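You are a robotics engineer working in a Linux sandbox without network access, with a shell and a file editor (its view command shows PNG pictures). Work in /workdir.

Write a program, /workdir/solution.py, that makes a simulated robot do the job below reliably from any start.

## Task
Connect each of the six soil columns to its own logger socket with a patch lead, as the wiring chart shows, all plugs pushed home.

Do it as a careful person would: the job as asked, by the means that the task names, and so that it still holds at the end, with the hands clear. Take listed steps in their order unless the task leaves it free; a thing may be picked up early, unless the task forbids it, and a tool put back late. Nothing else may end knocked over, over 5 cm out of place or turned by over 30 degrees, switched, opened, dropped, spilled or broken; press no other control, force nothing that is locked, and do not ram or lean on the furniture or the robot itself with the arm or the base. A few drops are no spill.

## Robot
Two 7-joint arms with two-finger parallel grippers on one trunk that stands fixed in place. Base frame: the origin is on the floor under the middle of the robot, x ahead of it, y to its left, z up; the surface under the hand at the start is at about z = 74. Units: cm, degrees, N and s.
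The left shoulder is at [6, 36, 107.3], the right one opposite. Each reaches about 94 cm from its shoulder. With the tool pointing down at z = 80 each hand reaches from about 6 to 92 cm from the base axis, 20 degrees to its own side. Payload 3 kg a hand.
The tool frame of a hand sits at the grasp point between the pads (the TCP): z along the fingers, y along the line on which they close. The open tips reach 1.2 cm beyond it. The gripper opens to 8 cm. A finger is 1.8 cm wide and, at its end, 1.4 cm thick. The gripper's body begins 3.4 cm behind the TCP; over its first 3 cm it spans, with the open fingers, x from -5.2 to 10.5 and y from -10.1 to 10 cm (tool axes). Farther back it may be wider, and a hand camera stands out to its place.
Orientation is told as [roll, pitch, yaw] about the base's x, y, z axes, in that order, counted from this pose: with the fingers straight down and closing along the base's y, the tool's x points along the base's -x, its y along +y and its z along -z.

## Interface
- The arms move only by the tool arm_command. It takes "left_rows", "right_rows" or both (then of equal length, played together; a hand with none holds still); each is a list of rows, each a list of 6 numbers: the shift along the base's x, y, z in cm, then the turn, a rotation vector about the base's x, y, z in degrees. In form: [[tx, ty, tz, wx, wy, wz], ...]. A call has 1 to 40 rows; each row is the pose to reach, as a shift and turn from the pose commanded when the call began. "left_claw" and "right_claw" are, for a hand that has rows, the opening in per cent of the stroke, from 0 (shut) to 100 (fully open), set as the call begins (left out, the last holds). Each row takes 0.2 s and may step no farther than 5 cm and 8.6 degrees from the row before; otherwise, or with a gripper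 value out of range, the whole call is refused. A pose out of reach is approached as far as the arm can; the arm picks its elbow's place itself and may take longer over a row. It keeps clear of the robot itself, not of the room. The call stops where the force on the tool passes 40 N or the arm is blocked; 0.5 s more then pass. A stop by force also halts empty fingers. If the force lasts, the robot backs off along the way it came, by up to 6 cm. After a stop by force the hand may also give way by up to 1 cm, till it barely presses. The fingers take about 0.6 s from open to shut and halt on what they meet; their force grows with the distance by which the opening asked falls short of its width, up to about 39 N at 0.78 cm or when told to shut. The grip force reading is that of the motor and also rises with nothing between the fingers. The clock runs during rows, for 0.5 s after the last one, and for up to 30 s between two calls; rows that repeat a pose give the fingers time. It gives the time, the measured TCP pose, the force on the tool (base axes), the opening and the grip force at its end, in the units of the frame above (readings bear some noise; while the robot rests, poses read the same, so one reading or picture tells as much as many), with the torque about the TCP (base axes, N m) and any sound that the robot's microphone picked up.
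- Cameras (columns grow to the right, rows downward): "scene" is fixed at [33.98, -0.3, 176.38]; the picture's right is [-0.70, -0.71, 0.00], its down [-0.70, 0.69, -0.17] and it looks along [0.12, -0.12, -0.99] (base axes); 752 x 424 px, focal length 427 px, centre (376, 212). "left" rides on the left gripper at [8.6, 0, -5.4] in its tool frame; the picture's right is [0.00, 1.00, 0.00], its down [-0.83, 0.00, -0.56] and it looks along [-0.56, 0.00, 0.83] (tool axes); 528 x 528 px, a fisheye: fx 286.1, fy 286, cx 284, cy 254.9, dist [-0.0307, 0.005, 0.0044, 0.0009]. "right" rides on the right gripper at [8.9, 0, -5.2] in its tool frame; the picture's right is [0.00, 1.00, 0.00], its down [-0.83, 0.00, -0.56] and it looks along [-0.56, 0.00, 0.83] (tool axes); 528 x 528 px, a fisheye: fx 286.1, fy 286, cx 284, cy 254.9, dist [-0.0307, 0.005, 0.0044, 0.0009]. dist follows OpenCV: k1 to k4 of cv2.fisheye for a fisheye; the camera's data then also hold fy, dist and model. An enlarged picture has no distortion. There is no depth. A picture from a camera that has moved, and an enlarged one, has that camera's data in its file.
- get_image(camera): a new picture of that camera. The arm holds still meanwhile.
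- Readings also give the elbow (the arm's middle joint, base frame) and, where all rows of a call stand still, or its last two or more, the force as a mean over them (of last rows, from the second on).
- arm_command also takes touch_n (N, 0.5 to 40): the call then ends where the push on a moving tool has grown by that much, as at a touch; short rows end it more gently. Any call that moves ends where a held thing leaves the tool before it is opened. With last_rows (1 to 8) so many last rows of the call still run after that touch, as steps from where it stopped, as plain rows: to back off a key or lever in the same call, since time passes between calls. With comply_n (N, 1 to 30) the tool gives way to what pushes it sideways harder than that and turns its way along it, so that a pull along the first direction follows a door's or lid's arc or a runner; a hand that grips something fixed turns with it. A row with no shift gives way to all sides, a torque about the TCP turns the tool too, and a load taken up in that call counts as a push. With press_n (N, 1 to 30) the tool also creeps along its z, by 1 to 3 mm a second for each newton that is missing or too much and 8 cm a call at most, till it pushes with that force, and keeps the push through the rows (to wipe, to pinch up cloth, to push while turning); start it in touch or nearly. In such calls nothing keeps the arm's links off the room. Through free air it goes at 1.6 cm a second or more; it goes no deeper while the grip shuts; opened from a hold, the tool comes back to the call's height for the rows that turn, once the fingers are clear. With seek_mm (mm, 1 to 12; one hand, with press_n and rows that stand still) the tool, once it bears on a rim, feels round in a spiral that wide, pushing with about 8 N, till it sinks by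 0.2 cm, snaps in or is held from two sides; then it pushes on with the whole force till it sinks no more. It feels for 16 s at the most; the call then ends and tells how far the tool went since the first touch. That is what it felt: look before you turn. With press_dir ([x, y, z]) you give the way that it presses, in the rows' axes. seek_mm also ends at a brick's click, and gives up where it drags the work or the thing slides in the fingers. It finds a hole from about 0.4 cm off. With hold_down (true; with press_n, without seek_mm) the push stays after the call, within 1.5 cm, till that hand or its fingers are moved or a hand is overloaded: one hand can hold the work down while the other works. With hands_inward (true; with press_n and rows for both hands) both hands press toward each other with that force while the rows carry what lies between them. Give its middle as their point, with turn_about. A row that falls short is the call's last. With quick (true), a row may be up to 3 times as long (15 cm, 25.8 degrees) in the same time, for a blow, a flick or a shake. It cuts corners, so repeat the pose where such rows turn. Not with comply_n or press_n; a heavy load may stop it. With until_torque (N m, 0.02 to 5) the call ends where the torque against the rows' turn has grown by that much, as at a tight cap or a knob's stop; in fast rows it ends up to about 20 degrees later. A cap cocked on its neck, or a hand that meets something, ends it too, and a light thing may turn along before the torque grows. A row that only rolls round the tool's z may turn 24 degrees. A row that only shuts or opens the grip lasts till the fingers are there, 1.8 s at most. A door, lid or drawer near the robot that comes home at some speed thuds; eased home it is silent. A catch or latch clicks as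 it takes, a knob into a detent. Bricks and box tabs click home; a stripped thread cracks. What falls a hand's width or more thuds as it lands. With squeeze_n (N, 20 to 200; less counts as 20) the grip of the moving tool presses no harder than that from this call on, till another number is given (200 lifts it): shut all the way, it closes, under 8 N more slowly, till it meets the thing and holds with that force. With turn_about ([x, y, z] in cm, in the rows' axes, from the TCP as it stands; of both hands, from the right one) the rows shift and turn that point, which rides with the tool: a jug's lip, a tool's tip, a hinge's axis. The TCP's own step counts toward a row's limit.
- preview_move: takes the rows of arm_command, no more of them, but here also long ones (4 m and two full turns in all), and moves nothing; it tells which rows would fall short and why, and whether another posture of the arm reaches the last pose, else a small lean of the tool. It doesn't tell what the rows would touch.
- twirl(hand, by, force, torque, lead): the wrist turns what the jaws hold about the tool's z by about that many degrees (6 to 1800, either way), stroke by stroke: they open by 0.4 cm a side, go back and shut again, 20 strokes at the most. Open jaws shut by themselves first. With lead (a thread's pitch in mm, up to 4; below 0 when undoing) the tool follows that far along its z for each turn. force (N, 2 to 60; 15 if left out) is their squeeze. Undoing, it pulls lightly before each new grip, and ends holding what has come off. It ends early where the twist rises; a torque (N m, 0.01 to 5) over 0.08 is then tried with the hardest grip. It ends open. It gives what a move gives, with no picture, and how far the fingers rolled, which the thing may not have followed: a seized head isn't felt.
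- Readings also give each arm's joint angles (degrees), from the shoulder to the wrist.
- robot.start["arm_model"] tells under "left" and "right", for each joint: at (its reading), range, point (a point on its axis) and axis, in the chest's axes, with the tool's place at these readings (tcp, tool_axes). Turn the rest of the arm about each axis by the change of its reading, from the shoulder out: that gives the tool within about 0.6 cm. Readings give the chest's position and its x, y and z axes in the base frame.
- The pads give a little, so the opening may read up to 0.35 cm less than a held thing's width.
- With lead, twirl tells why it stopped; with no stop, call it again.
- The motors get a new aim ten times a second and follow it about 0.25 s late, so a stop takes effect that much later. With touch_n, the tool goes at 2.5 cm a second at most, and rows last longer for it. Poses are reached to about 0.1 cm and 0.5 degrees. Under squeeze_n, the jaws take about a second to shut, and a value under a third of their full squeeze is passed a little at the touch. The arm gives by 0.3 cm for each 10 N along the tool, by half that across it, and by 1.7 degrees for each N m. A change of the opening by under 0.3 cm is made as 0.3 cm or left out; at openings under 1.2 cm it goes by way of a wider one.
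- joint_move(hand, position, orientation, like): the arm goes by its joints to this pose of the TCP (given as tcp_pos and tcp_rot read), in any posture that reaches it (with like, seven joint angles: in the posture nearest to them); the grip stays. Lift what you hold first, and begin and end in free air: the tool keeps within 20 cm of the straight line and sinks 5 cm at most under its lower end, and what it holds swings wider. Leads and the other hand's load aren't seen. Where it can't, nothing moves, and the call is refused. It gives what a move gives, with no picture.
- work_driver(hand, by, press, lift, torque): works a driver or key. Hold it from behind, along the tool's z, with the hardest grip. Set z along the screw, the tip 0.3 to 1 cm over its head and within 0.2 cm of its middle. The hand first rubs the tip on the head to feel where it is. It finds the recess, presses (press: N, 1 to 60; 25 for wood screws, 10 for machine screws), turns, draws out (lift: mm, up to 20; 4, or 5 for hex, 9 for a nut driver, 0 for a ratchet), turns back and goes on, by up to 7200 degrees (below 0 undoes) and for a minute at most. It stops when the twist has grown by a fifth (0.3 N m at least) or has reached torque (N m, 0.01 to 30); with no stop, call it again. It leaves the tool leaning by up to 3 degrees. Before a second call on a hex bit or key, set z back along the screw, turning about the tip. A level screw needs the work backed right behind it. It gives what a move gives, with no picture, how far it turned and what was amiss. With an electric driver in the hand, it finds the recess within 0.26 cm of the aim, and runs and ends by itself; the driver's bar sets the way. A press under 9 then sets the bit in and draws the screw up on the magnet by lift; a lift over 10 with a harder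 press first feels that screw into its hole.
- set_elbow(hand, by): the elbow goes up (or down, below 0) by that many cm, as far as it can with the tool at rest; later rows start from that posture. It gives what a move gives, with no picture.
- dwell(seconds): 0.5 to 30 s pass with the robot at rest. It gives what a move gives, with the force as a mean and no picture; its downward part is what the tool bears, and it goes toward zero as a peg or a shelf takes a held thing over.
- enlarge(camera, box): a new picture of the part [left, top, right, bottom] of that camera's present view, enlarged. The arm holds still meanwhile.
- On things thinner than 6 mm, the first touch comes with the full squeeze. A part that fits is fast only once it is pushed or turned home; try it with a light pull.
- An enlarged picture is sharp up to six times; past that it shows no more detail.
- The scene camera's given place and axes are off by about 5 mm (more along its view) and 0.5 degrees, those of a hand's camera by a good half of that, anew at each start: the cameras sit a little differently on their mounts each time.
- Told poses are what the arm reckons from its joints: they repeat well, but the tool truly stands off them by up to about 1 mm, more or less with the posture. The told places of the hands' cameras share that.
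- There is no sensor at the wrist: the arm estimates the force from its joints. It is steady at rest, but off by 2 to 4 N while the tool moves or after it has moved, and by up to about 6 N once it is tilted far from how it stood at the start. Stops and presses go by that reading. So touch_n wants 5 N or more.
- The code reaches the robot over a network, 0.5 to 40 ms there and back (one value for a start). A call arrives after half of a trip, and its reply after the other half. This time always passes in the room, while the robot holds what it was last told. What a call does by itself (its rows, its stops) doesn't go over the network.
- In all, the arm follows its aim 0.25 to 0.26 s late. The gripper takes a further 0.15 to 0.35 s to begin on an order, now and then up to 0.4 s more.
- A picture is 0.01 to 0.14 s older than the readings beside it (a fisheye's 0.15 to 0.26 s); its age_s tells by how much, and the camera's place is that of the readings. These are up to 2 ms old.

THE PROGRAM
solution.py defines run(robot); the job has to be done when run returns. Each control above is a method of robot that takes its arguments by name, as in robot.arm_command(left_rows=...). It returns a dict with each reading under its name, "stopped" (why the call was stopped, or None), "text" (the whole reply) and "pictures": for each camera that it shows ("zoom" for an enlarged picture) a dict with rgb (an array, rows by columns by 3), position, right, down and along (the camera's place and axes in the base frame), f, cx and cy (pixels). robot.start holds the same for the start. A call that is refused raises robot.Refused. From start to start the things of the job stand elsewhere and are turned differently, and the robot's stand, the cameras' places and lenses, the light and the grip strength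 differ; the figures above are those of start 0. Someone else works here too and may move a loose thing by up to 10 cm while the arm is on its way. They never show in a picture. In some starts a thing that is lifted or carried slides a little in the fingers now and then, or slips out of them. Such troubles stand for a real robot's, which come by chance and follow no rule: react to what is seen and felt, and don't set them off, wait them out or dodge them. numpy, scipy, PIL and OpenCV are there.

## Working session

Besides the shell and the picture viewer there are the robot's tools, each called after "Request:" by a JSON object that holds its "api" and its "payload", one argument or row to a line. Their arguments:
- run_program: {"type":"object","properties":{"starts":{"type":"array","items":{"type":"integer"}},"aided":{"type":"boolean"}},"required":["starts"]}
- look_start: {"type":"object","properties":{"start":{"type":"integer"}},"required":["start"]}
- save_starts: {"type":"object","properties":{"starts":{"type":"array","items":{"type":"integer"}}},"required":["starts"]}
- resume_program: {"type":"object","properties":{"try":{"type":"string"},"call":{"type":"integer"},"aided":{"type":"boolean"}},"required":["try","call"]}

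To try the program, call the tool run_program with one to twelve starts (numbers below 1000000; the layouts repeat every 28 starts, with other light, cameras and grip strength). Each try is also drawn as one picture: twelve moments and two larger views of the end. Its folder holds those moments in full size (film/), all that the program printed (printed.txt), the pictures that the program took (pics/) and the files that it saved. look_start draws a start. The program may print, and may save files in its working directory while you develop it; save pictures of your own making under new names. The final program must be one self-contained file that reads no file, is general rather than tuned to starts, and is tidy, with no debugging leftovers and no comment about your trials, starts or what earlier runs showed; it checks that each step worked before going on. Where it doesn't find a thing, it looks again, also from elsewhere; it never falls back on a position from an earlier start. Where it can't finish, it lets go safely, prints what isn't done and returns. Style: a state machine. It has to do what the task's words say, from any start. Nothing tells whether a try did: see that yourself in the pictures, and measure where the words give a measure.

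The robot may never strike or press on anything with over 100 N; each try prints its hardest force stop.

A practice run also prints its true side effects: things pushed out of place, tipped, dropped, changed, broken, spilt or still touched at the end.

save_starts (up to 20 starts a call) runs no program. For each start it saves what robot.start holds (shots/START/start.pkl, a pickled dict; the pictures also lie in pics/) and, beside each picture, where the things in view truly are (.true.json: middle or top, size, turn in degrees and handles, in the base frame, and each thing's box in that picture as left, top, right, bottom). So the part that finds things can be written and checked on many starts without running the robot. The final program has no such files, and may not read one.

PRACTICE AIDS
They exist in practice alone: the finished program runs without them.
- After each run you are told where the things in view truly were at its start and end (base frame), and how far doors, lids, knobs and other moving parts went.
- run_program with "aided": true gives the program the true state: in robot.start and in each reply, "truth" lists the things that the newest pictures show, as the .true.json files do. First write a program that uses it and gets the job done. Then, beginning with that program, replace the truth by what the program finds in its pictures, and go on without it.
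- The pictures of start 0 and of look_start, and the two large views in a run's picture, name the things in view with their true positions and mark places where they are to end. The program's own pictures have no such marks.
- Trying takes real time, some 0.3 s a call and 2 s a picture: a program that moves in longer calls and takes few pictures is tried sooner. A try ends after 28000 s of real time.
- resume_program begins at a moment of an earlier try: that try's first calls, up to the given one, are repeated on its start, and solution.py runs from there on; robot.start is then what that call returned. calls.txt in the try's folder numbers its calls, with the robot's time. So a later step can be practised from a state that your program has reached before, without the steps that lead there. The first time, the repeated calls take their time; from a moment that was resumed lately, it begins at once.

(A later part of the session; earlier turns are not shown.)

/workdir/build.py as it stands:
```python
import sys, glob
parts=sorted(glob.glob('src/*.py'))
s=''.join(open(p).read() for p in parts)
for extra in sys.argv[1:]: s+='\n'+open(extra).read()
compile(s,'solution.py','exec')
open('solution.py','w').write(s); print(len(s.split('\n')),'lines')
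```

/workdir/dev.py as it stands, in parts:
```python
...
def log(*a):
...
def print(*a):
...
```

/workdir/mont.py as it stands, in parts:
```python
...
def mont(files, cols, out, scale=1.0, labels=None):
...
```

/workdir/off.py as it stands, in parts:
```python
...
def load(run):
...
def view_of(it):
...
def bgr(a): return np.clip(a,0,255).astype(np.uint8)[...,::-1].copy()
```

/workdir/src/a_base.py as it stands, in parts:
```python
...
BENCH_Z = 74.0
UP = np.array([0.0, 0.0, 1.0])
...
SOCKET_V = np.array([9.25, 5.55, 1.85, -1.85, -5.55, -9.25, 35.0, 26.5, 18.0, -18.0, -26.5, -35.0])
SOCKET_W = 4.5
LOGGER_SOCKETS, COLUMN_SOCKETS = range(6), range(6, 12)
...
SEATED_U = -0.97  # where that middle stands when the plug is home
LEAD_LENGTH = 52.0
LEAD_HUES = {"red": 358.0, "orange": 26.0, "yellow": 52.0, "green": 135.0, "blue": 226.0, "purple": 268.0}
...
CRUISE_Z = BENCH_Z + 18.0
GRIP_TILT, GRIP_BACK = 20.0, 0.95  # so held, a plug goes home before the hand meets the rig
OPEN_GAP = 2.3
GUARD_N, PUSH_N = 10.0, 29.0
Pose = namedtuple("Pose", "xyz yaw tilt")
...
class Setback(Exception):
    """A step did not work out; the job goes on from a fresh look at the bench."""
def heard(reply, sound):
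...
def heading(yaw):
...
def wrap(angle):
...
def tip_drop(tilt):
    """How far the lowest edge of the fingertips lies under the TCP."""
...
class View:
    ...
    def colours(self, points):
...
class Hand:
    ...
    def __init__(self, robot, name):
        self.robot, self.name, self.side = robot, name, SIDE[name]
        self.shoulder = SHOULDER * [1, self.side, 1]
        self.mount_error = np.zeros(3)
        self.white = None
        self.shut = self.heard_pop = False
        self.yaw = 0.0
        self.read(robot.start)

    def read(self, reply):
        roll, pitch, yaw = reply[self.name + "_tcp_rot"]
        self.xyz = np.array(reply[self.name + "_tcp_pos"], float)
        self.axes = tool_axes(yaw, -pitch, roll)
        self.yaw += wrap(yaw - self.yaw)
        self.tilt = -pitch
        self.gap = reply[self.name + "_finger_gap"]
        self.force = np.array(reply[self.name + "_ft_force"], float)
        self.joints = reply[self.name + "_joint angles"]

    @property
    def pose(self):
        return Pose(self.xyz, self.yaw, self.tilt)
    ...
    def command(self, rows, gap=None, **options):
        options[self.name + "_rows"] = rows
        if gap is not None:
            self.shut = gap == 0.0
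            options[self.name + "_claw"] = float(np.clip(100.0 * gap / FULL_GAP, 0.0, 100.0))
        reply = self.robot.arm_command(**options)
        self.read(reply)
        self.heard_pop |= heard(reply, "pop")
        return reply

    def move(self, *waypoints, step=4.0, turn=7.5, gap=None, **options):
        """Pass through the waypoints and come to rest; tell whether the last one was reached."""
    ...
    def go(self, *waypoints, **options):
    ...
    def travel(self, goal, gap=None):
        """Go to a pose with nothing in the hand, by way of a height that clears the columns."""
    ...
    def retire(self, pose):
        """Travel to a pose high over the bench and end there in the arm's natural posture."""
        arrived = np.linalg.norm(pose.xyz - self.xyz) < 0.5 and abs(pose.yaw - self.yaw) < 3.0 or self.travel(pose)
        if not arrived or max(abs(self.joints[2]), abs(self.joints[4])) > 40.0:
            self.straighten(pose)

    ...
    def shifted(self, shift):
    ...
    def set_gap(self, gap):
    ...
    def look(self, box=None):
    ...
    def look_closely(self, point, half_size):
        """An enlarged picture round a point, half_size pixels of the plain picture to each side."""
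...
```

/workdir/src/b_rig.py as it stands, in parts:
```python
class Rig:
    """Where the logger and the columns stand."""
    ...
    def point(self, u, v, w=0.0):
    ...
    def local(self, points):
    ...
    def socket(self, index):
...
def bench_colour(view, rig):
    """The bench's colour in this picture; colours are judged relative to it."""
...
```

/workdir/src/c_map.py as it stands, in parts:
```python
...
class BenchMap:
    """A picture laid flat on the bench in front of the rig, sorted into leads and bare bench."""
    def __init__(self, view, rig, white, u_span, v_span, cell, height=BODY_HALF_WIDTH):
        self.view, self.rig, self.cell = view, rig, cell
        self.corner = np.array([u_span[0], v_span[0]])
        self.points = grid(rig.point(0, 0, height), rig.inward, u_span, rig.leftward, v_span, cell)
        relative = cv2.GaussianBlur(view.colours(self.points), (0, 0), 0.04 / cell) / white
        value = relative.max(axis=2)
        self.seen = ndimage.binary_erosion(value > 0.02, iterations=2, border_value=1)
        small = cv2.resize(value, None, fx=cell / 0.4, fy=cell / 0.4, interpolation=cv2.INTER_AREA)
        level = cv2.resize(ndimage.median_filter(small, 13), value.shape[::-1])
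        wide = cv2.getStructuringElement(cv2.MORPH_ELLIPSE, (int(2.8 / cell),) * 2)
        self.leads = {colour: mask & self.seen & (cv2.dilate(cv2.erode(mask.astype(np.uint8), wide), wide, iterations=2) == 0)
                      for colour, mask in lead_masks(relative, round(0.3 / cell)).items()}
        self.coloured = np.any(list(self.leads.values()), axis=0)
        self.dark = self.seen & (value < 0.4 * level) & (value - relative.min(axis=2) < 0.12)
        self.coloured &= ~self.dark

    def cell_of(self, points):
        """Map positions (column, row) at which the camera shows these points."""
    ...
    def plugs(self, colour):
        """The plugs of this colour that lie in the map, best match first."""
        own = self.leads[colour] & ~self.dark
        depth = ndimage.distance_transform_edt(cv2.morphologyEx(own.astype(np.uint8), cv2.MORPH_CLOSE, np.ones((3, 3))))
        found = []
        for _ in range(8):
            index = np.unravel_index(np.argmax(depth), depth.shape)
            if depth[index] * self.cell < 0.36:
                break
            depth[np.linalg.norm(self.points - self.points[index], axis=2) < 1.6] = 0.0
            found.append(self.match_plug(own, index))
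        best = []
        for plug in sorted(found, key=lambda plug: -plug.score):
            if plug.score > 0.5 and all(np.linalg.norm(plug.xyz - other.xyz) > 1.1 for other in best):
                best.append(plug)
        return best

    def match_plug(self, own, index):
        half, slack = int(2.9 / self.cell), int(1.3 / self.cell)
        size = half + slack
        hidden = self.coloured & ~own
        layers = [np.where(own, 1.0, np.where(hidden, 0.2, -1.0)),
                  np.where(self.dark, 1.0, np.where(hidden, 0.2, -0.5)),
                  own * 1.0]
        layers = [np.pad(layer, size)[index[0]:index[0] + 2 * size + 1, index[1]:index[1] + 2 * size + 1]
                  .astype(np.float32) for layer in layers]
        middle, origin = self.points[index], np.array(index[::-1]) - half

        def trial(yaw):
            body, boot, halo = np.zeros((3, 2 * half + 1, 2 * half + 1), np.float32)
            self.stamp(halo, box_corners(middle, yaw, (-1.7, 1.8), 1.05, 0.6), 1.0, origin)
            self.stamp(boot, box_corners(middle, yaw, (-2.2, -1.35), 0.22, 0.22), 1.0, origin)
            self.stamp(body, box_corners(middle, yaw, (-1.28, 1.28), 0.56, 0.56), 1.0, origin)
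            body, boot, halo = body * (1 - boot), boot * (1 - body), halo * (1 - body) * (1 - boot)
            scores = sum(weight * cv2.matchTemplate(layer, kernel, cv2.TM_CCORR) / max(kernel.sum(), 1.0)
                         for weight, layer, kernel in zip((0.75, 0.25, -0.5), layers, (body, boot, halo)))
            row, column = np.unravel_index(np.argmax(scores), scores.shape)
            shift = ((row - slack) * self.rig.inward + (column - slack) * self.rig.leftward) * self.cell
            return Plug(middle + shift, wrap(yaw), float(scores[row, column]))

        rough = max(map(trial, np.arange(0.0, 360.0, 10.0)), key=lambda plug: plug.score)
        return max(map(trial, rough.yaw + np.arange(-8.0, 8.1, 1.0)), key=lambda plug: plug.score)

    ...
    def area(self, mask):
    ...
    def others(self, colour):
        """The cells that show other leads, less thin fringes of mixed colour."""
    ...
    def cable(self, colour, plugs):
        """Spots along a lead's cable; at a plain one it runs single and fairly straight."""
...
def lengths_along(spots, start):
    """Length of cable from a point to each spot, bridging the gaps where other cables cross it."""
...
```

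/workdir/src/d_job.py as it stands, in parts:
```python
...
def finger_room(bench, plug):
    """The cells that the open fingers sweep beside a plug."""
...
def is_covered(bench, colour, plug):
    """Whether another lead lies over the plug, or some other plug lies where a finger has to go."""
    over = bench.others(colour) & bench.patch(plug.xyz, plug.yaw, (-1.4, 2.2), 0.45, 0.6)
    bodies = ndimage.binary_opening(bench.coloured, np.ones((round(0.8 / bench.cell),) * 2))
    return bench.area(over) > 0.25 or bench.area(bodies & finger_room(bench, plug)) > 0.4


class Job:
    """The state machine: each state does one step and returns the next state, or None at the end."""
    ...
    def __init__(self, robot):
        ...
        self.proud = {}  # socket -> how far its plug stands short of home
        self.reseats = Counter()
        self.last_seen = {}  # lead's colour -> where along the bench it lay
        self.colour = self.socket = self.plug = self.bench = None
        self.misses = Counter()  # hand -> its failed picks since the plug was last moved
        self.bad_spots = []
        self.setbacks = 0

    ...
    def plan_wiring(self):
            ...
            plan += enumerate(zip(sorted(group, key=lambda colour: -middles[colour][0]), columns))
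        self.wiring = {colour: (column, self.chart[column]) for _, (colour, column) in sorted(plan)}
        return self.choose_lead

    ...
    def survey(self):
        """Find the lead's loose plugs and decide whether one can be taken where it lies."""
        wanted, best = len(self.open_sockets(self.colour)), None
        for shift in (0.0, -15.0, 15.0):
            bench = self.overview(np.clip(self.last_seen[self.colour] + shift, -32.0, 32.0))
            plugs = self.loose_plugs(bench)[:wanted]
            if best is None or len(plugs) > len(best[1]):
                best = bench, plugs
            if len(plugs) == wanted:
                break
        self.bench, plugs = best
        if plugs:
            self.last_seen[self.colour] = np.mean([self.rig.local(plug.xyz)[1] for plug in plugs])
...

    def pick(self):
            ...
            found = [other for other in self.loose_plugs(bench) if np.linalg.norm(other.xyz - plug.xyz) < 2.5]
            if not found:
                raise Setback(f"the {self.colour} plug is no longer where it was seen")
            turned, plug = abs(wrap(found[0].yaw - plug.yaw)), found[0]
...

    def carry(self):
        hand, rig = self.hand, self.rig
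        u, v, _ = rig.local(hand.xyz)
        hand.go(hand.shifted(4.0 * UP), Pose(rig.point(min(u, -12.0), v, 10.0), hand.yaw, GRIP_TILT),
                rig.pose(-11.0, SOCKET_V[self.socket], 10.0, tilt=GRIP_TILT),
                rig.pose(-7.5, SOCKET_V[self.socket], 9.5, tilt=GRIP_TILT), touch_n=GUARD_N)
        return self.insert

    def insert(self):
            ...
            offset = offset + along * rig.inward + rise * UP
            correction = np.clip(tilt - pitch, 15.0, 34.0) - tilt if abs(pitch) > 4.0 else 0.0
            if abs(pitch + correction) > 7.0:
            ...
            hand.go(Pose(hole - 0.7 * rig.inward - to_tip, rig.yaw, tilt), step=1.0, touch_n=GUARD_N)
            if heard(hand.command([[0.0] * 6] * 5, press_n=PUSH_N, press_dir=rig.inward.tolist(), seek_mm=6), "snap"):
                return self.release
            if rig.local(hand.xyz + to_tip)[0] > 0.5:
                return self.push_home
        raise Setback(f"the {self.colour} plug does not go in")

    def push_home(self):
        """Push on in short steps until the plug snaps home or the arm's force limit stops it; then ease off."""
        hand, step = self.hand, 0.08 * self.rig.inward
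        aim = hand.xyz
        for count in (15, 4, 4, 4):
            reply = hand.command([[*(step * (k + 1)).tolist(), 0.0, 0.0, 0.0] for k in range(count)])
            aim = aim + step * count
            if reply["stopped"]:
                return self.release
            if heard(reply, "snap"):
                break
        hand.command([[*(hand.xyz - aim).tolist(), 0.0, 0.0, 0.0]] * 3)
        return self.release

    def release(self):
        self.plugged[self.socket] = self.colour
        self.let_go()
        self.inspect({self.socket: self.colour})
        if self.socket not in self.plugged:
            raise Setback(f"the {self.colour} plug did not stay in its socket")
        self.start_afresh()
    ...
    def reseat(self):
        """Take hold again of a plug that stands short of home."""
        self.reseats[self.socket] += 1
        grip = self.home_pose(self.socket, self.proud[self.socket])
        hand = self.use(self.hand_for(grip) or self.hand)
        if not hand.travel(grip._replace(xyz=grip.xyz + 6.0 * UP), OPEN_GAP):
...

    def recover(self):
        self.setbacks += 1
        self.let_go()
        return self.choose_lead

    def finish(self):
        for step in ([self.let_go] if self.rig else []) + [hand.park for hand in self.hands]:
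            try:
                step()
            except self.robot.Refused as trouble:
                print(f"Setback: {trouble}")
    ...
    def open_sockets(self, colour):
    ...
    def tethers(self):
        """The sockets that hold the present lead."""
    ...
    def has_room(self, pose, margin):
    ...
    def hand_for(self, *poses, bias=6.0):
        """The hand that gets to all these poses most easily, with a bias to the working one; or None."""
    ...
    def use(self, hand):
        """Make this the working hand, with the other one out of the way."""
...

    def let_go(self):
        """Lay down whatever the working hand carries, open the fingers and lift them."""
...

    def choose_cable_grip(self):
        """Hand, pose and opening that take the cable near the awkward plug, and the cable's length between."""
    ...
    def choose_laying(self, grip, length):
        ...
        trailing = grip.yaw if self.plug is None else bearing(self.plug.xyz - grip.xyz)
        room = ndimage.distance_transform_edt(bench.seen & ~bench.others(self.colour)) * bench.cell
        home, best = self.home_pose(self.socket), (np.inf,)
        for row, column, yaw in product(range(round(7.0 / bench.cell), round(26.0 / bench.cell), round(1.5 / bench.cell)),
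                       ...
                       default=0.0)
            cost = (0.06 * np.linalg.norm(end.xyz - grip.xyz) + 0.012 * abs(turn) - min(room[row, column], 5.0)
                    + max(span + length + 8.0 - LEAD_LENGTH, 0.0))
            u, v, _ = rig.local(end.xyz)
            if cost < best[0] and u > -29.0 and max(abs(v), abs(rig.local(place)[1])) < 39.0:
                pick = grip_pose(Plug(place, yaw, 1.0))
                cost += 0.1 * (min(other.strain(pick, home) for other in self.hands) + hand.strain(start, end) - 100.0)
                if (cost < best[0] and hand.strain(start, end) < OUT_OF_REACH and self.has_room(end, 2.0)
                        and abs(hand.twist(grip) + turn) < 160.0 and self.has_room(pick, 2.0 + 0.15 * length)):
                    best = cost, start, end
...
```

View /workdir/v/a.png

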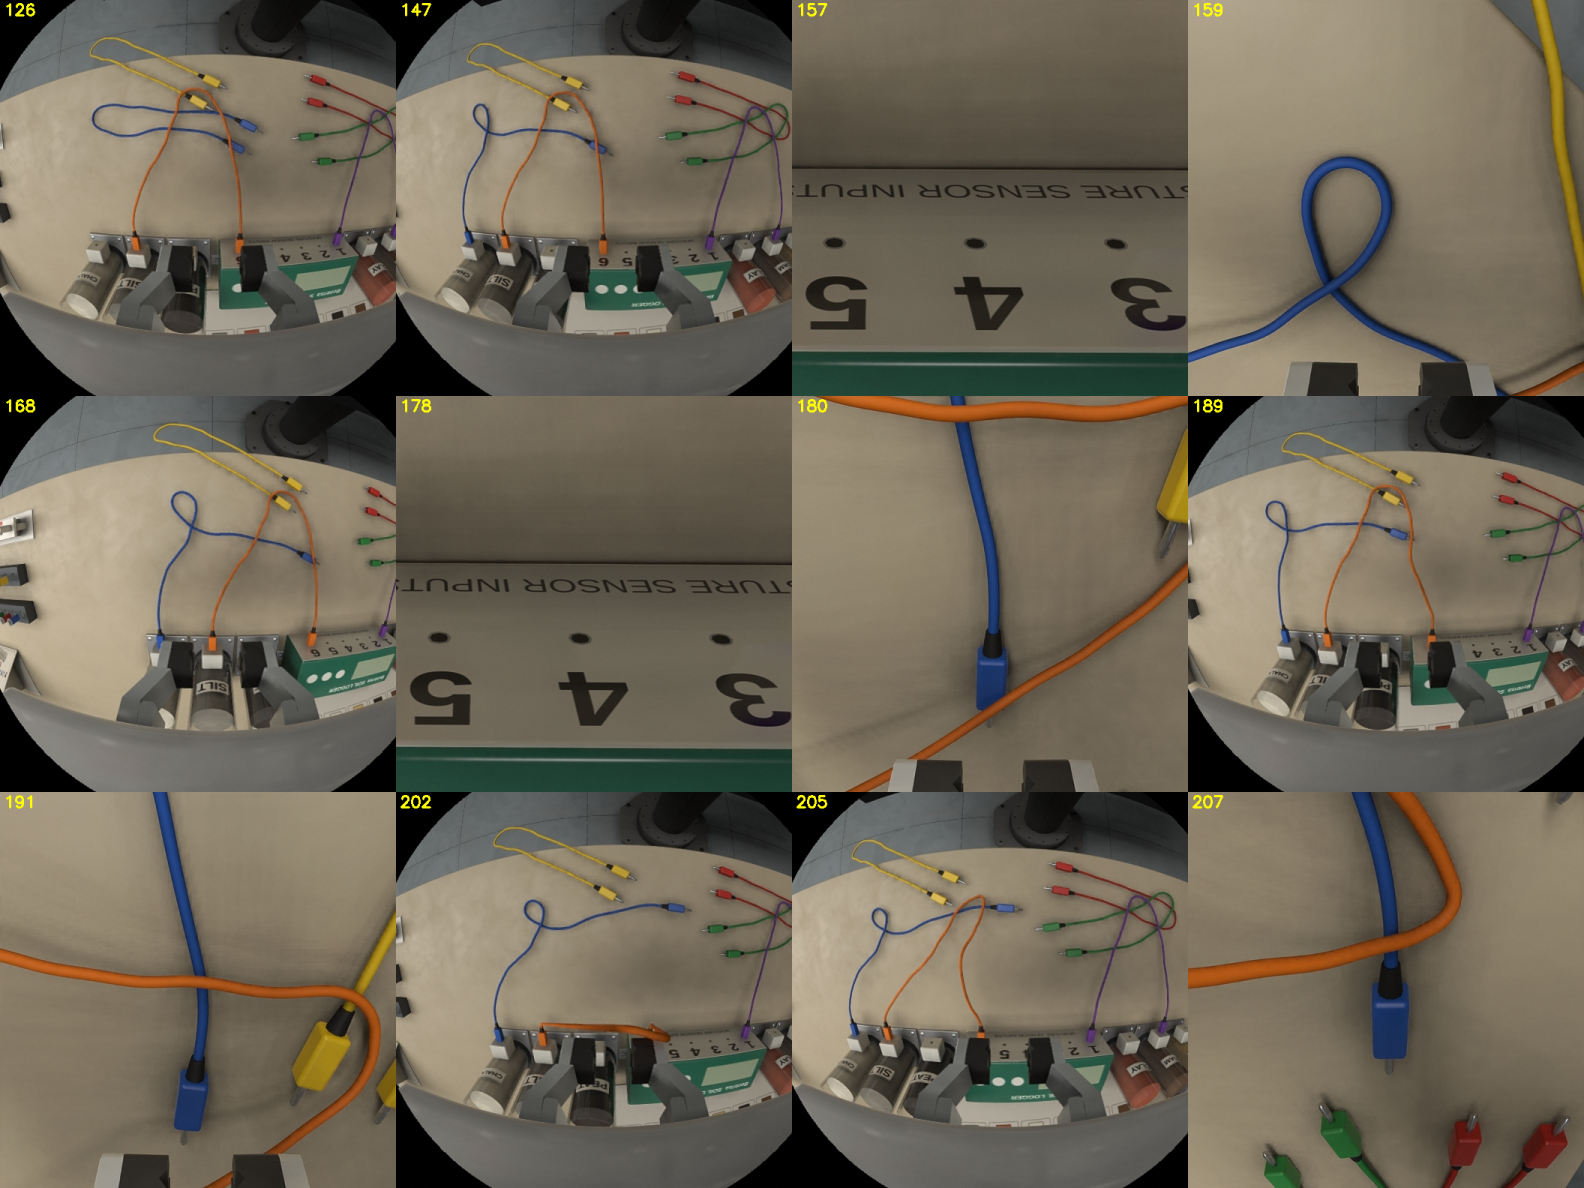

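```bash
cd /workdir && cat > t15.py <<'E'
from off import *
def bench_of(p,cell=0.1):
    rig=Rig(*p['note']['rig']); v=view_of(p); white=bench_colour(v,rig); vv=rig.local(p['xyz'])[1]
    return BenchMap(v,rig,white,(-33.0,0.3),(max(vv-36,-52),min(vv+36,52)),cell)
def raw_plugs(b,colour):
    out=[]; old=BenchMap.match_plug
    def mp(self,own,index):
        r=old(self,own,index); out.append(r); return r
    BenchMap.match_plug=mp; b.plugs(colour); BenchMap.match_plug=old
    return out
if __name__=='__main__':
    P={p['n']:p for p in load('runs/014_start0')}
    ims=[]
    for n in (126,147,149,151,168,170,172):
        b=bench_of(P[n]); print(n,[(np.round(b.rig.local(x.xyz)[:2],1).tolist(),round(x.yaw),round(x.score,2)) for x in raw_plugs(b,'blue')])
        im=bgr(b.view.colours(b.points)); m=im.copy(); m[b.leads['blue']]=(255,0,0); m[b.leads['orange']]=(0,128,255); m[b.dark]=0
        c=b.cell_of(b.rig.point(-16,-9,0.6)).astype(int); ims.append(np.vstack([x[c[1]-50:c[1]+50,c[0]-50:c[0]+50] for x in (im,m)]))
    mont(ims,7,'v/a.png',2.2)
    for run,n in (('runs/014_start0',26),('runs/014_start1',23),('runs/014_start1',26)):
        p={p['n']:p for p in load(run)}[n]; b=bench_of(p)
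        for c in LEAD_HUES:
            pl=b.plugs(c)
            if len(pl)==2:
                sp=b.cable(c,pl)
                if sp:
                    L=lengths_along(sp,pl[0].xyz-2.3*heading(pl[0].yaw)); d=np.linalg.norm([s.xyz for s in sp]-(pl[1].xyz-2.3*heading(pl[1].yaw)),axis=1); print(c,round(L[d.argmin()]+d.min(),1))
E
python3 t15.py
```

```text
126 [([-19.6, -8.1], 66, 0.65), ([-16.2, -9.9], 61, 0.4), ([-19.6, -8.1], 63, 0.61)]
147 [([-16.3, -10.1], 61, 0.25), ([-20.1, -29.3], 23, -0.32), ([-16.2, -10.2], 57, 0.26), ([1.6, -38.8], -3, 0.21)]
149 [([-16.2, -10.0], 62, 0.22)]
151 [([-16.4, -10.1], 61, 0.09), ([-22.7, -29.7], -179, 0.06), ([-20.8, -29.8], 170, 0.06)]
168 [([-14.3, -10.3], 66, 0.43)]
170 [([-14.3, -10.2], 67, 0.44)]
172 [([-14.5, -10.5], 68, 0.25), ([1.4, -38.6], -16, 0.25)]
red 45.1
orange 46.6
yellow 46.9
green 55.0
blue 46.2
red 41.3
green 46.3
purple 46.5
orange 46.6
yellow 46.1
green 47.0
purple 47.1
```

View /workdir/v/a.png

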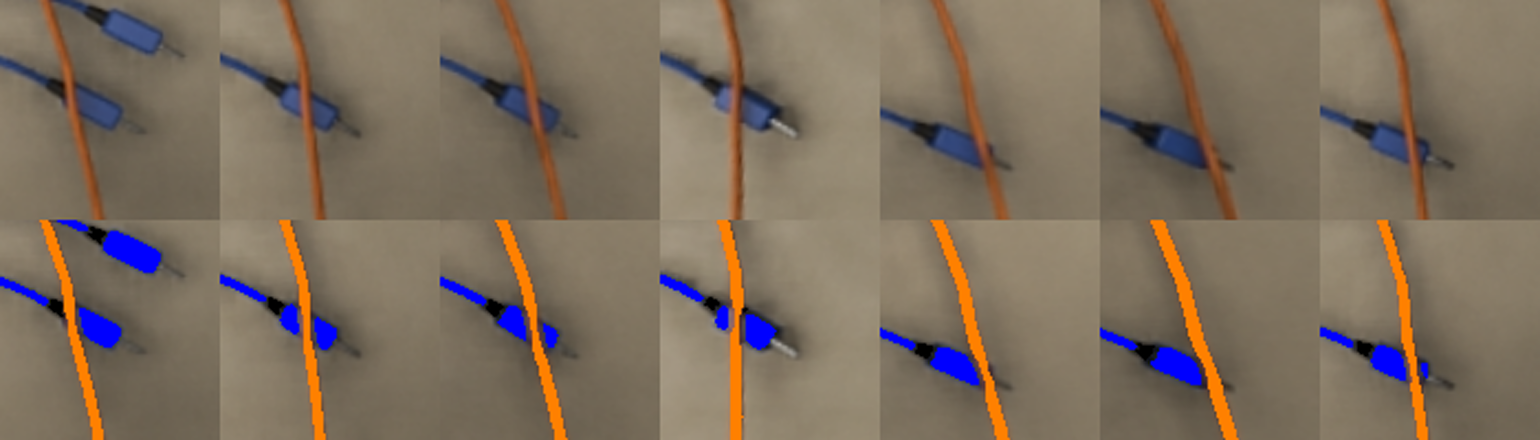

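```bash
cd /workdir && python3 - <<'E'
p='src/a_base.py'; s=open(p).read()
def rep(a,b):
    global s
    assert s.count(a)==1,(s.count(a),a)
    s=s.replace(a,b)
rep('LEAD_LENGTH = 52.0','LEAD_LENGTH = 51.0')
rep('GRIP_TILT, GRIP_BACK = 20.0, 0.95','GRIP_TILT, GRIP_BACK = 22.0, 0.95')
rep('''        self.shut = self.heard_pop = False
''','''        self.shut = self.stopped = self.heard_pop = False
''')
rep('''        self.joints = reply[self.name + "_joint angles"]
''','''        self.joints = reply[self.name + "_joint angles"]
        self.stopped = bool(reply["stopped"])
        self.heard_pop |= heard(reply, "pop")
''')
rep('''        self.read(reply)
        self.heard_pop |= heard(reply, "pop")
''','''        self.read(reply)
''')
rep('''        self.shut = self.stopped = self.heard_pop = False
''','''        self.shut = self.heard_pop = False
''')
rep('''        if not arrived or max(''','''        if not arrived and self.stopped:
            raise Setback(f"something holds the {self.name} hand back")
        if not arrived or max(''')
open(p,'w').write(s)

p='src/c_map.py'; s=open(p).read()
rep('''        self.coloured &= ~self.dark
''','''        self.coloured &= ~self.dark
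        self.bodies = ndimage.binary_opening(self.coloured, np.ones((round(0.8 / cell),) * 2))
''')
rep('''            found.append(self.match_plug(own, index))''','''            found.append(self.match_plug(own, hidden, index))''')
rep('''        found = []
        for _ in range(8):''','''        hidden = ndimage.binary_dilation(self.others(colour), iterations=round(0.15 / self.cell)) & ~own
        found = []
        for _ in range(8):''')
rep('''    def match_plug(self, own, index):''','''    def match_plug(self, own, hidden, index):
        """The best fit of a plug's body and dark boot near a cell; other leads may hide parts of it."""''')
rep('''        hidden = self.coloured & ~own
        layers = [np.where(own, 1.0, np.where(hidden, 0.2, -1.0)),
                  np.where(self.dark, 1.0, np.where(hidden, 0.2, -0.5)),''','''        layers = [np.where(own, 1.0, np.where(hidden, 0.5, -1.0)),
                  np.where(self.dark, 1.0, np.where(hidden, 0.4, -0.5)),''')
rep('plug.score > 0.5 and','plug.score > 0.42 and')
rep('depth[index] * self.cell < 0.36','depth[index] * self.cell < 0.33')
open(p,'w').write(s)

p='src/d_job.py'; s=open(p).read()
rep('''    bodies = ndimage.binary_opening(bench.coloured, np.ones((round(0.8 / bench.cell),) * 2))
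    return bench.area(over) > 0.25 or bench.area(bodies & finger_room(bench, plug)) > 0.4''','''    return bench.area(over) > 0.25 or bench.area(bench.bodies & finger_room(bench, plug)) > 0.4''')
rep('''        self.reseats = Counter()
''','''        self.home_marks = {}  # socket -> the hand that saw its plug home, and where
        self.reseats = Counter()
''')
rep('''        self.colour = self.socket = self.plug = self.bench = None
''','''        self.colour = self.socket = self.plug = self.bench = None
        self.snapped = False
''')
rep('''{colour: (column, self.chart[column]) for''','''{colour: (self.chart[column], column) for''')
rep('''        hand, rig = self.hand, self.rig
        u, v, _ = rig.local(hand.xyz)
        hand.go(hand.shifted(4.0 * UP), Pose(rig.point(min(u, -12.0), v, 10.0), hand.yaw, GRIP_TILT),
                rig.pose(-11.0, SOCKET_V[self.socket], 10.0, tilt=GRIP_TILT),
                rig.pose(-7.5, SOCKET_V[self.socket], 9.5, tilt=GRIP_TILT), touch_n=GUARD_N)
        return self.insert
''','''        """Bring the plug before its socket. A lead's second plug first goes on past its column,
        which draws the slack aside, away from the plugs that still lie on the bench."""
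        hand, rig, goal = self.hand, self.rig, SOCKET_V[self.socket]
        u, v, _ = rig.local(hand.xyz)
        hand.go(hand.shifted(4.0 * UP), Pose(rig.point(min(u, -12.0), v, 11.0), hand.yaw, GRIP_TILT),
                rig.pose(-11.0, goal, 11.0, tilt=GRIP_TILT), touch_n=GUARD_N)
        if self.socket in COLUMN_SOCKETS and self.tethers() and len(self.plugged) < len(SOCKET_V) - 1:
            aside = np.clip(SOCKET_V[self.tethers()[0]] + 38.0 * np.sign(goal), -46.0, 46.0)
            if abs(aside) > abs(goal):
                hand.move(rig.pose(-10.0, aside, 11.0, tilt=GRIP_TILT), touch_n=GUARD_N)
        hand.go(rig.pose(-7.5, goal, 9.5, tilt=GRIP_TILT), touch_n=GUARD_N)
        return self.insert
''')
rep('np.clip(tilt - pitch, 15.0, 34.0)','np.clip(tilt - pitch, 16.0, 34.0)')
rep('''            if heard(hand.command([[0.0] * 6] * 5, press_n=PUSH_N, press_dir=rig.inward.tolist(), seek_mm=6), "snap"):
                return self.release
            if rig.local(hand.xyz + to_tip)[0] > 0.5:
''','''            reply = hand.command([[0.0] * 6] * 5, press_n=PUSH_N, press_dir=rig.inward.tolist(), seek_mm=6)
            self.snapped = heard(reply, "snap")
            if self.snapped or rig.local(hand.xyz + to_tip)[0] > 0.5:
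''')
a=s.index('    def push_home(self):'); b=s.index('    def release(self):')
s=s[:a]+'''    def push_home(self):
        """Push on in short steps until the plug has snapped in and bears on its seat, or until the
        arm's force limit stops it; then ease off."""
        hand, step = self.hand, 0.08 * self.rig.inward
        aim = hand.xyz
        for count in (8, 7, 4, 4, 4):
            reply = hand.command([[*(step * (k + 1)).tolist(), 0.0, 0.0, 0.0] for k in range(count)])
            aim = aim + step * count
            self.snapped |= heard(reply, "snap")
            if hand.stopped:
                return self.release
            if self.snapped and hand.force @ self.rig.inward < -10.0:
                break
        hand.command([[*(hand.xyz + step - aim).tolist(), 0.0, 0.0, 0.0]] * 3)
        return self.release

'''+s[b:]
rep('''        self.let_go()
        self.inspect({self.socket: self.colour})
        if self.socket not in self.plugged:
            raise''','''        self.let_go()
        self.inspect({self.socket: self.colour}, known_home=self.snapped)
        if self.socket not in self.plugged:
            raise''')
rep('''        self.reseats[self.socket] += 1
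''','''        self.reseats[self.socket] += 1
        self.snapped = False
''')
rep('''    def recover(self):
        self.setbacks += 1
        self.let_go()
''','''    def recover(self):
        self.setbacks += 1
        self.slacken()
        self.let_go()
''')
rep('''        for step in ([self.let_go] if self.rig else []) + [hand.park for hand in self.hands]:
            try:
                step()
            except self.robot.Refused as trouble:''','''        for step in ([self.let_go] if self.rig else []) + [hand.park for hand in self.hands]:
            try:
                step()
            except (Setback, self.robot.Refused) as trouble:''')
a=s.index('    def let_go(self):'); b=s.index('    def choose_cable_grip(self):')
s=s[:a]+'''    def slacken(self):
        """Give way to whatever has stopped the working hand, keeping in front of the rig."""
        hand = self.hand
        pull = hand.force * [1.0, 1.0, 0.0]
        u, v, w = self.rig.local(hand.xyz + 7.0 * pull / max(np.linalg.norm(pull), 4.0))
        if hand.stopped and w > 4.0:
            hand.move(Pose(self.rig.point(np.clip(u, -26.0, -13.0), v, w), hand.yaw, hand.tilt), touch_n=GUARD_N)

    def let_go(self):
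        """Lay down whatever the working hand carries, open the fingers and lift them free."""
        hand = self.hand
        u, v, w = self.rig.local(hand.xyz)
        if hand.shut and hand.gap > 0.1 and w > 3.0 and self.socket not in self.plugged:
            hand.move(Pose(self.rig.point(min(u, -13.0), v, w), hand.yaw, hand.tilt), touch_n=GUARD_N)
            hand.move(Pose(np.r_[hand.xyz[:2], BENCH_Z + tip_drop(hand.tilt) + 0.6], hand.yaw, hand.tilt), touch_n=GUARD_N)
        if hand.shut:
            hand.set_gap(max(OPEN_GAP, hand.gap + 0.8))
        if hand.xyz[2] < BENCH_Z + 10.0:
            hand.move(Pose(np.r_[hand.xyz[:2], BENCH_Z + 12.0], hand.yaw, hand.tilt), touch_n=GUARD_N)

    def inspect(self, expected, known_home=False):
        """Look at these sockets from above and note whether the expected plugs are in them and home.

        A plug that was just heard to snap in is home; where it shows is the mark for later looks.
        """
        for index in sorted(expected, key=lambda index: (self.inspector(index) is not self.hand, SOCKET_V[index])):
            colour, hand = expected[index], self.use(self.inspector(index))
            reading = self.shortfall(index, colour)
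            self.plugged.pop(index, None)
            self.proud.pop(index, None)
            if reading is None:
                continue
            self.plugged[index] = colour
            if known_home and abs(reading) < 0.5:
                self.home_marks[index] = hand, reading
            marks = [self.home_marks[index]] if index in self.home_marks else self.home_marks.values()
            short = reading - np.median([mark for _, mark in marks] or [0.0])
            if short > 0.2:
                self.proud[index] = short
        if expected is self.plugged:
            for hand in self.hands:
                hand.heard_pop = False

    def inspector(self, index):
        if index in self.home_marks:
            return self.home_marks[index][0]
        return self.hand_for(self.rig.pose(-5.0, SOCKET_V[index], 18.0), bias=40.0) or self.hand

    def shortfall(self, index, colour):
        """How far the plug in this socket shows short of home, or None if no such plug shows there."""
        hand, middle = self.hand, self.rig.point(SEATED_U, SOCKET_V[index], SOCKET_W)
        for u, aside in ((-5.0, 0.0), (-4.0, 4.0), (-4.0, -4.0)):
            hand.travel(self.rig.pose(u, SOCKET_V[index] + aside, 18.0))
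            view = hand.look_closely(middle, 60)
            bench = BenchMap(view, self.rig, hand.white, (-6.0, 1.0), SOCKET_V[index] + np.array([-2.5, 2.5]), 0.05, SOCKET_W)
            for plug in bench.plugs(colour):
                along, across, _ = (middle - plug.xyz) @ self.rig.axes
                if abs(across) < 0.5 and abs(wrap(plug.yaw - self.rig.yaw)) < 15.0 and -0.5 < along < 1.8:
                    return along
        return None

'''+s[b:]
rep('''        room = ndimage.distance_transform_edt(bench.seen & ~bench.others(self.colour)) * bench.cell
''','''        others = bench.others(self.colour)
        room = sum(weight * np.minimum(ndimage.distance_transform_edt(bench.seen & ~mask) * bench.cell, most)
                   for mask, weight, most in ((others, 0.7, 3.0), (others & bench.bodies, 0.8, 7.0)))
''')
rep('''            cost = (0.06 * np.linalg.norm(end.xyz - grip.xyz) + 0.012 * abs(turn) - min(room[row, column], 5.0)
                    + max(span + length + 8.0 - LEAD_LENGTH, 0.0))
            u, v, _ = rig.local(end.xyz)
''','''            u, v, _ = rig.local(end.xyz)
            cost = (0.06 * np.linalg.norm(end.xyz - grip.xyz) + 0.012 * abs(turn) - room[row, column]
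                    - 0.08 * (u + rig.local(place)[0]) + max(span + length + 8.0 - LEAD_LENGTH, 0.0))
''')
rep('self.has_room(pick, 2.0 + 0.15 * length)','self.has_room(pick, 1.5 + 0.12 * length)')
open(p,'w').write(s)
E
sed -i 's/def mp(self,own,index)/def mp(self,*a)/; s/old(self,own,index)/old(self,*a)/' t15.py
cat > t16.py <<'E'
from t15 import *
import collections
for run in sys.argv[1:]:
  for p in load(run):
    if p['tag'].startswith('overview'):
        b=bench_of(p); line=[]
        for c in LEAD_HUES:
            n_in=sum(v==c for v in p['note']['plugged'].values())
            r=raw_plugs(b,c); keep=[]
            for x in sorted(r,key=lambda x:-x.score):
                if all(np.linalg.norm(x.xyz-y.xyz)>1.1 for y in keep) and x.score>0.2: keep.append(x)
            loose=[x for x in keep if b.rig.local(x.xyz)[0]<-1.5]
            line.append(f"{c[0]}{2-n_in}:"+','.join(f'{x.score:.2f}' for x in loose))
        print(p['n'],p['hand'][0],' '.join(line))
E
time python3 t16.py runs/014_start0 runs/014_start1
```

```text
23 l r2:0.73,0.62 o2:0.39,0.33 y2:0.47,0.42 g2:0.71,0.63 b2: p2:0.47,0.47
26 r r2:0.56,0.50 o2:0.61,0.59 y2:0.77,0.70 g2:0.62,0.57 b2:0.66,0.60 p2:0.54,0.47
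28 r r2:0.53,0.49 o2:0.59,0.58 y2:0.78,0.73 g2:0.60,0.52 b2:0.69,0.60 p2:0.45,0.42
39 r r2:0.67,0.60 o2:0.79,0.64 y2:0.69,0.68 g2:0.76,0.69 b2:0.67,0.48 p2:0.59,0.52
57 r r2:0.67,0.58 o1:0.61 y2:0.72,0.67 g2:0.74,0.71 b2:0.63,0.51 p2:0.58,0.48
78 r r2:0.79,0.70 o0:0.23 y2:0.56,0.43 g2:0.79,0.72 b2:0.34,0.32 p2:0.62,0.59
90 l r2:0.62,0.61 o0: y2:0.72,0.61 g2:0.68,0.52 b2:0.49,0.42 p2:0.71,0.54
106 l r2:0.66,0.60 o0: y2:0.65,0.62 g2:0.75,0.58 b2:0.52,0.39 p1:0.54,0.23,0.22
126 r r2:0.57,0.54 o0: y2:0.81,0.71 g2:0.69,0.56 b2:0.65,0.53 p0:0.22
128 r r2:0.46,0.39 o0: y2:0.67,0.65 g2:0.52,0.49 b2:0.45,0.37 p0:
130 r r2:0.74,0.63 o0: y2:0.64,0.60 g2:0.83,0.71 b2:0.47,0.39 p0:
147 r r2:0.62,0.56 o0: y2:0.74,0.73 g2:0.73,0.64 b1:0.41 p0:
149 r r2:0.49,0.43 o0: y2:0.72,0.68 g2:0.55,0.53 b1:0.36 p0:
151 r r2:0.74,0.68 o0:0.38 y2:0.64,0.54 g2:0.86,0.74 b1:0.21 p0:
168 r r2:0.43,0.37 o0: y2:0.74,0.64 g2:0.55,0.51 b1:0.54 p0:
170 r r2:0.45,0.33 o0: y2:0.63,0.62 g2:0.49 b1:0.54 p0:
172 r r2:0.60,0.54 o0: y2:0.76,0.74 g2:0.64,0.60 b1:0.38 p0:0.22
189 r r2:0.57,0.54 o0: y2:0.84,0.72 g2:0.63,0.56 b1:0.60 p0:0.22
202 r r2:0.58,0.53 o0: y2:0.79,0.70 g2:0.64,0.56 b1:0.63 p0:0.21
205 r r2:0.68,0.62 o0: y2:0.72,0.66 g2:0.80,0.68 b1:0.68 p0:
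222 r r2:0.76,0.70 o0: y2:0.48,0.43 g2:0.81,0.73 b0: p0:
233 r r2:0.77,0.66 o0: y2:0.59,0.51 g2:0.84,0.84 b0: p0:
250 l r2:0.72,0.59 o0: y2:0.47,0.45 g1:0.71 b0: p0:
267 l r2:0.69,0.59 o0: y2:0.45,0.43 g0: b0: p0:
283 l r1:0.58 o0: y2:0.53,0.48 g0: b0: p0:
301 r r0: o0: y2:0.79,0.72 g0:0.21 b0: p0:
318 r r0: o0: y1:0.67 g0: b0: p0:
23 l r2:0.81,0.64 o2:0.34,0.34 y2:0.55,0.44 g2:0.78,0.70 b2:0.25,0.23 p2:0.55,0.52
26 r r2:0.60,0.43 o2:0.60,0.57 y2:0.79,0.71 g2:0.57,0.51 b2:0.51,0.45 p2:0.52,0.52
27 r r2:0.54,0.38 o2:0.58,0.57 y2:0.79,0.72 g2:0.60,0.50 b2:0.51,0.43 p2:0.55,0.50
38 r r2:0.57,0.45 o2:0.75,0.69 y2:0.72,0.71 g2:0.61,0.58 b2:0.58,0.51 p2:0.54,0.51
84 r r2:0.48,0.45 o1:0.75 y2:0.73,0.73 g2:0.60,0.55 b2:0.56,0.51 p2:0.57,0.53
100 r r2:0.82,0.66 o0: y2:0.49,0.41 g2:0.78,0.69 b2:0.36,0.32 p2:0.61,0.60
113 l r2:0.73,0.56 o0: y2:0.51,0.42 g2:0.77,0.68 b2:0.50,0.43 p2:0.79,0.66
159 l r2:0.70,0.64 o0: y2:0.51,0.42 g2:0.81,0.73 b2:0.45,0.40 p1:0.83
206 r r2:0.50,0.44 o0: y2:0.73,0.68 g2:0.68,0.61 b2:0.63,0.52 p0:
252 r r2:0.57,0.49 o0: y2:0.64,0.60 g2:0.75,0.66 b1:0.68 p0:
269 r r2:0.71,0.69 o0: y2:0.40,0.40 g2:0.83,0.73 b0: p0:
280 r r2:0.67,0.64 o0: y2:0.49,0.46 g2:0.79,0.77 b0: p0:
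318 l r2:0.60,0.55 o0: y2:0.45,0.43 g1:0.81,0.24 b0: p0:
365 r r2:0.73,0.66 o0: y2:0.48,0.40 g0: b0: p0:
383 l r1:0.63 o0: y2:0.44,0.42 g0: b0: p0:
403 r r0: o0: y2:0.75,0.72 g0: b0: p0:0.20
449 r r0: o0: y1:0.66 g0: b0: p0:
real	2m26.446s
user	2m18.257s
sys	0m1.228s
```

```bash
cd /workdir && python3 - <<'E'
p='src/c_map.py'; s=open(p).read()
def rep(a,b):
    global s
    assert s.count(a)==1,(s.count(a),a)
    s=s.replace(a,b)
rep('plug.score > 0.42 and','plug.score > 0.3 and')
open(p,'w').write(s)
p='src/d_job.py'; s=open(p).read()
rep('''        wanted, best = len(self.open_sockets(self.colour)), None
''','''        wanted, sightings = len(self.open_sockets(self.colour)), []
''')
rep('''            if best is None or len(plugs) > len(best[1]):
                best = bench, plugs
            if len(plugs) == wanted:
                break
        self.bench, plugs = best
''','''            sightings.append((bench, plugs))
            if len(plugs) == wanted and plugs[-1].score > 0.45:
                break
        self.bench, plugs = max(sightings, key=lambda sighting: sum(plug.score for plug in sighting[1]))
''')
rep('''            if not found:
                raise Setback(f"the {self.colour} plug is no longer''','''            if not found or found[0].score < 0.4:
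                raise Setback(f"the {self.colour} plug is no longer''')
open(p,'w').write(s)
E
sed -n 192,203p runs/014_start0/calls.txt
cat > e4.py <<'E'
def run(robot):
    j = Job(robot); j.rig = Rig([66.912, -12.115, 74.0], 0.143); j.hand = h = j.hands[1]; h.shut = True; j.socket = 3; j.colour = 'blue'
    log(h.stopped, h.force)
    j.slacken(); j.let_go(); h.look()
    h.move(j.rig.pose(-14, -10, 26, tilt=-15), touch_n=10); h.look()
E
python3 build.py dev.py e4.py
```

```text
192 517.9 s arm_command
193 520.0 s arm_command
194 522.1 s arm_command
195 530.0 s arm_command
196 531.2 s arm_command
197 534.7 s arm_command
198 537.6 s arm_command
199 539.4 s arm_command
200 540.5 s arm_command
201 542.8 s joint_move
202 542.8 s get_image
203 548.4 s arm_command
1290 lines
```

```bash
cd /workdir && python3 build.py dev.py
```

```text
1284 lines
```

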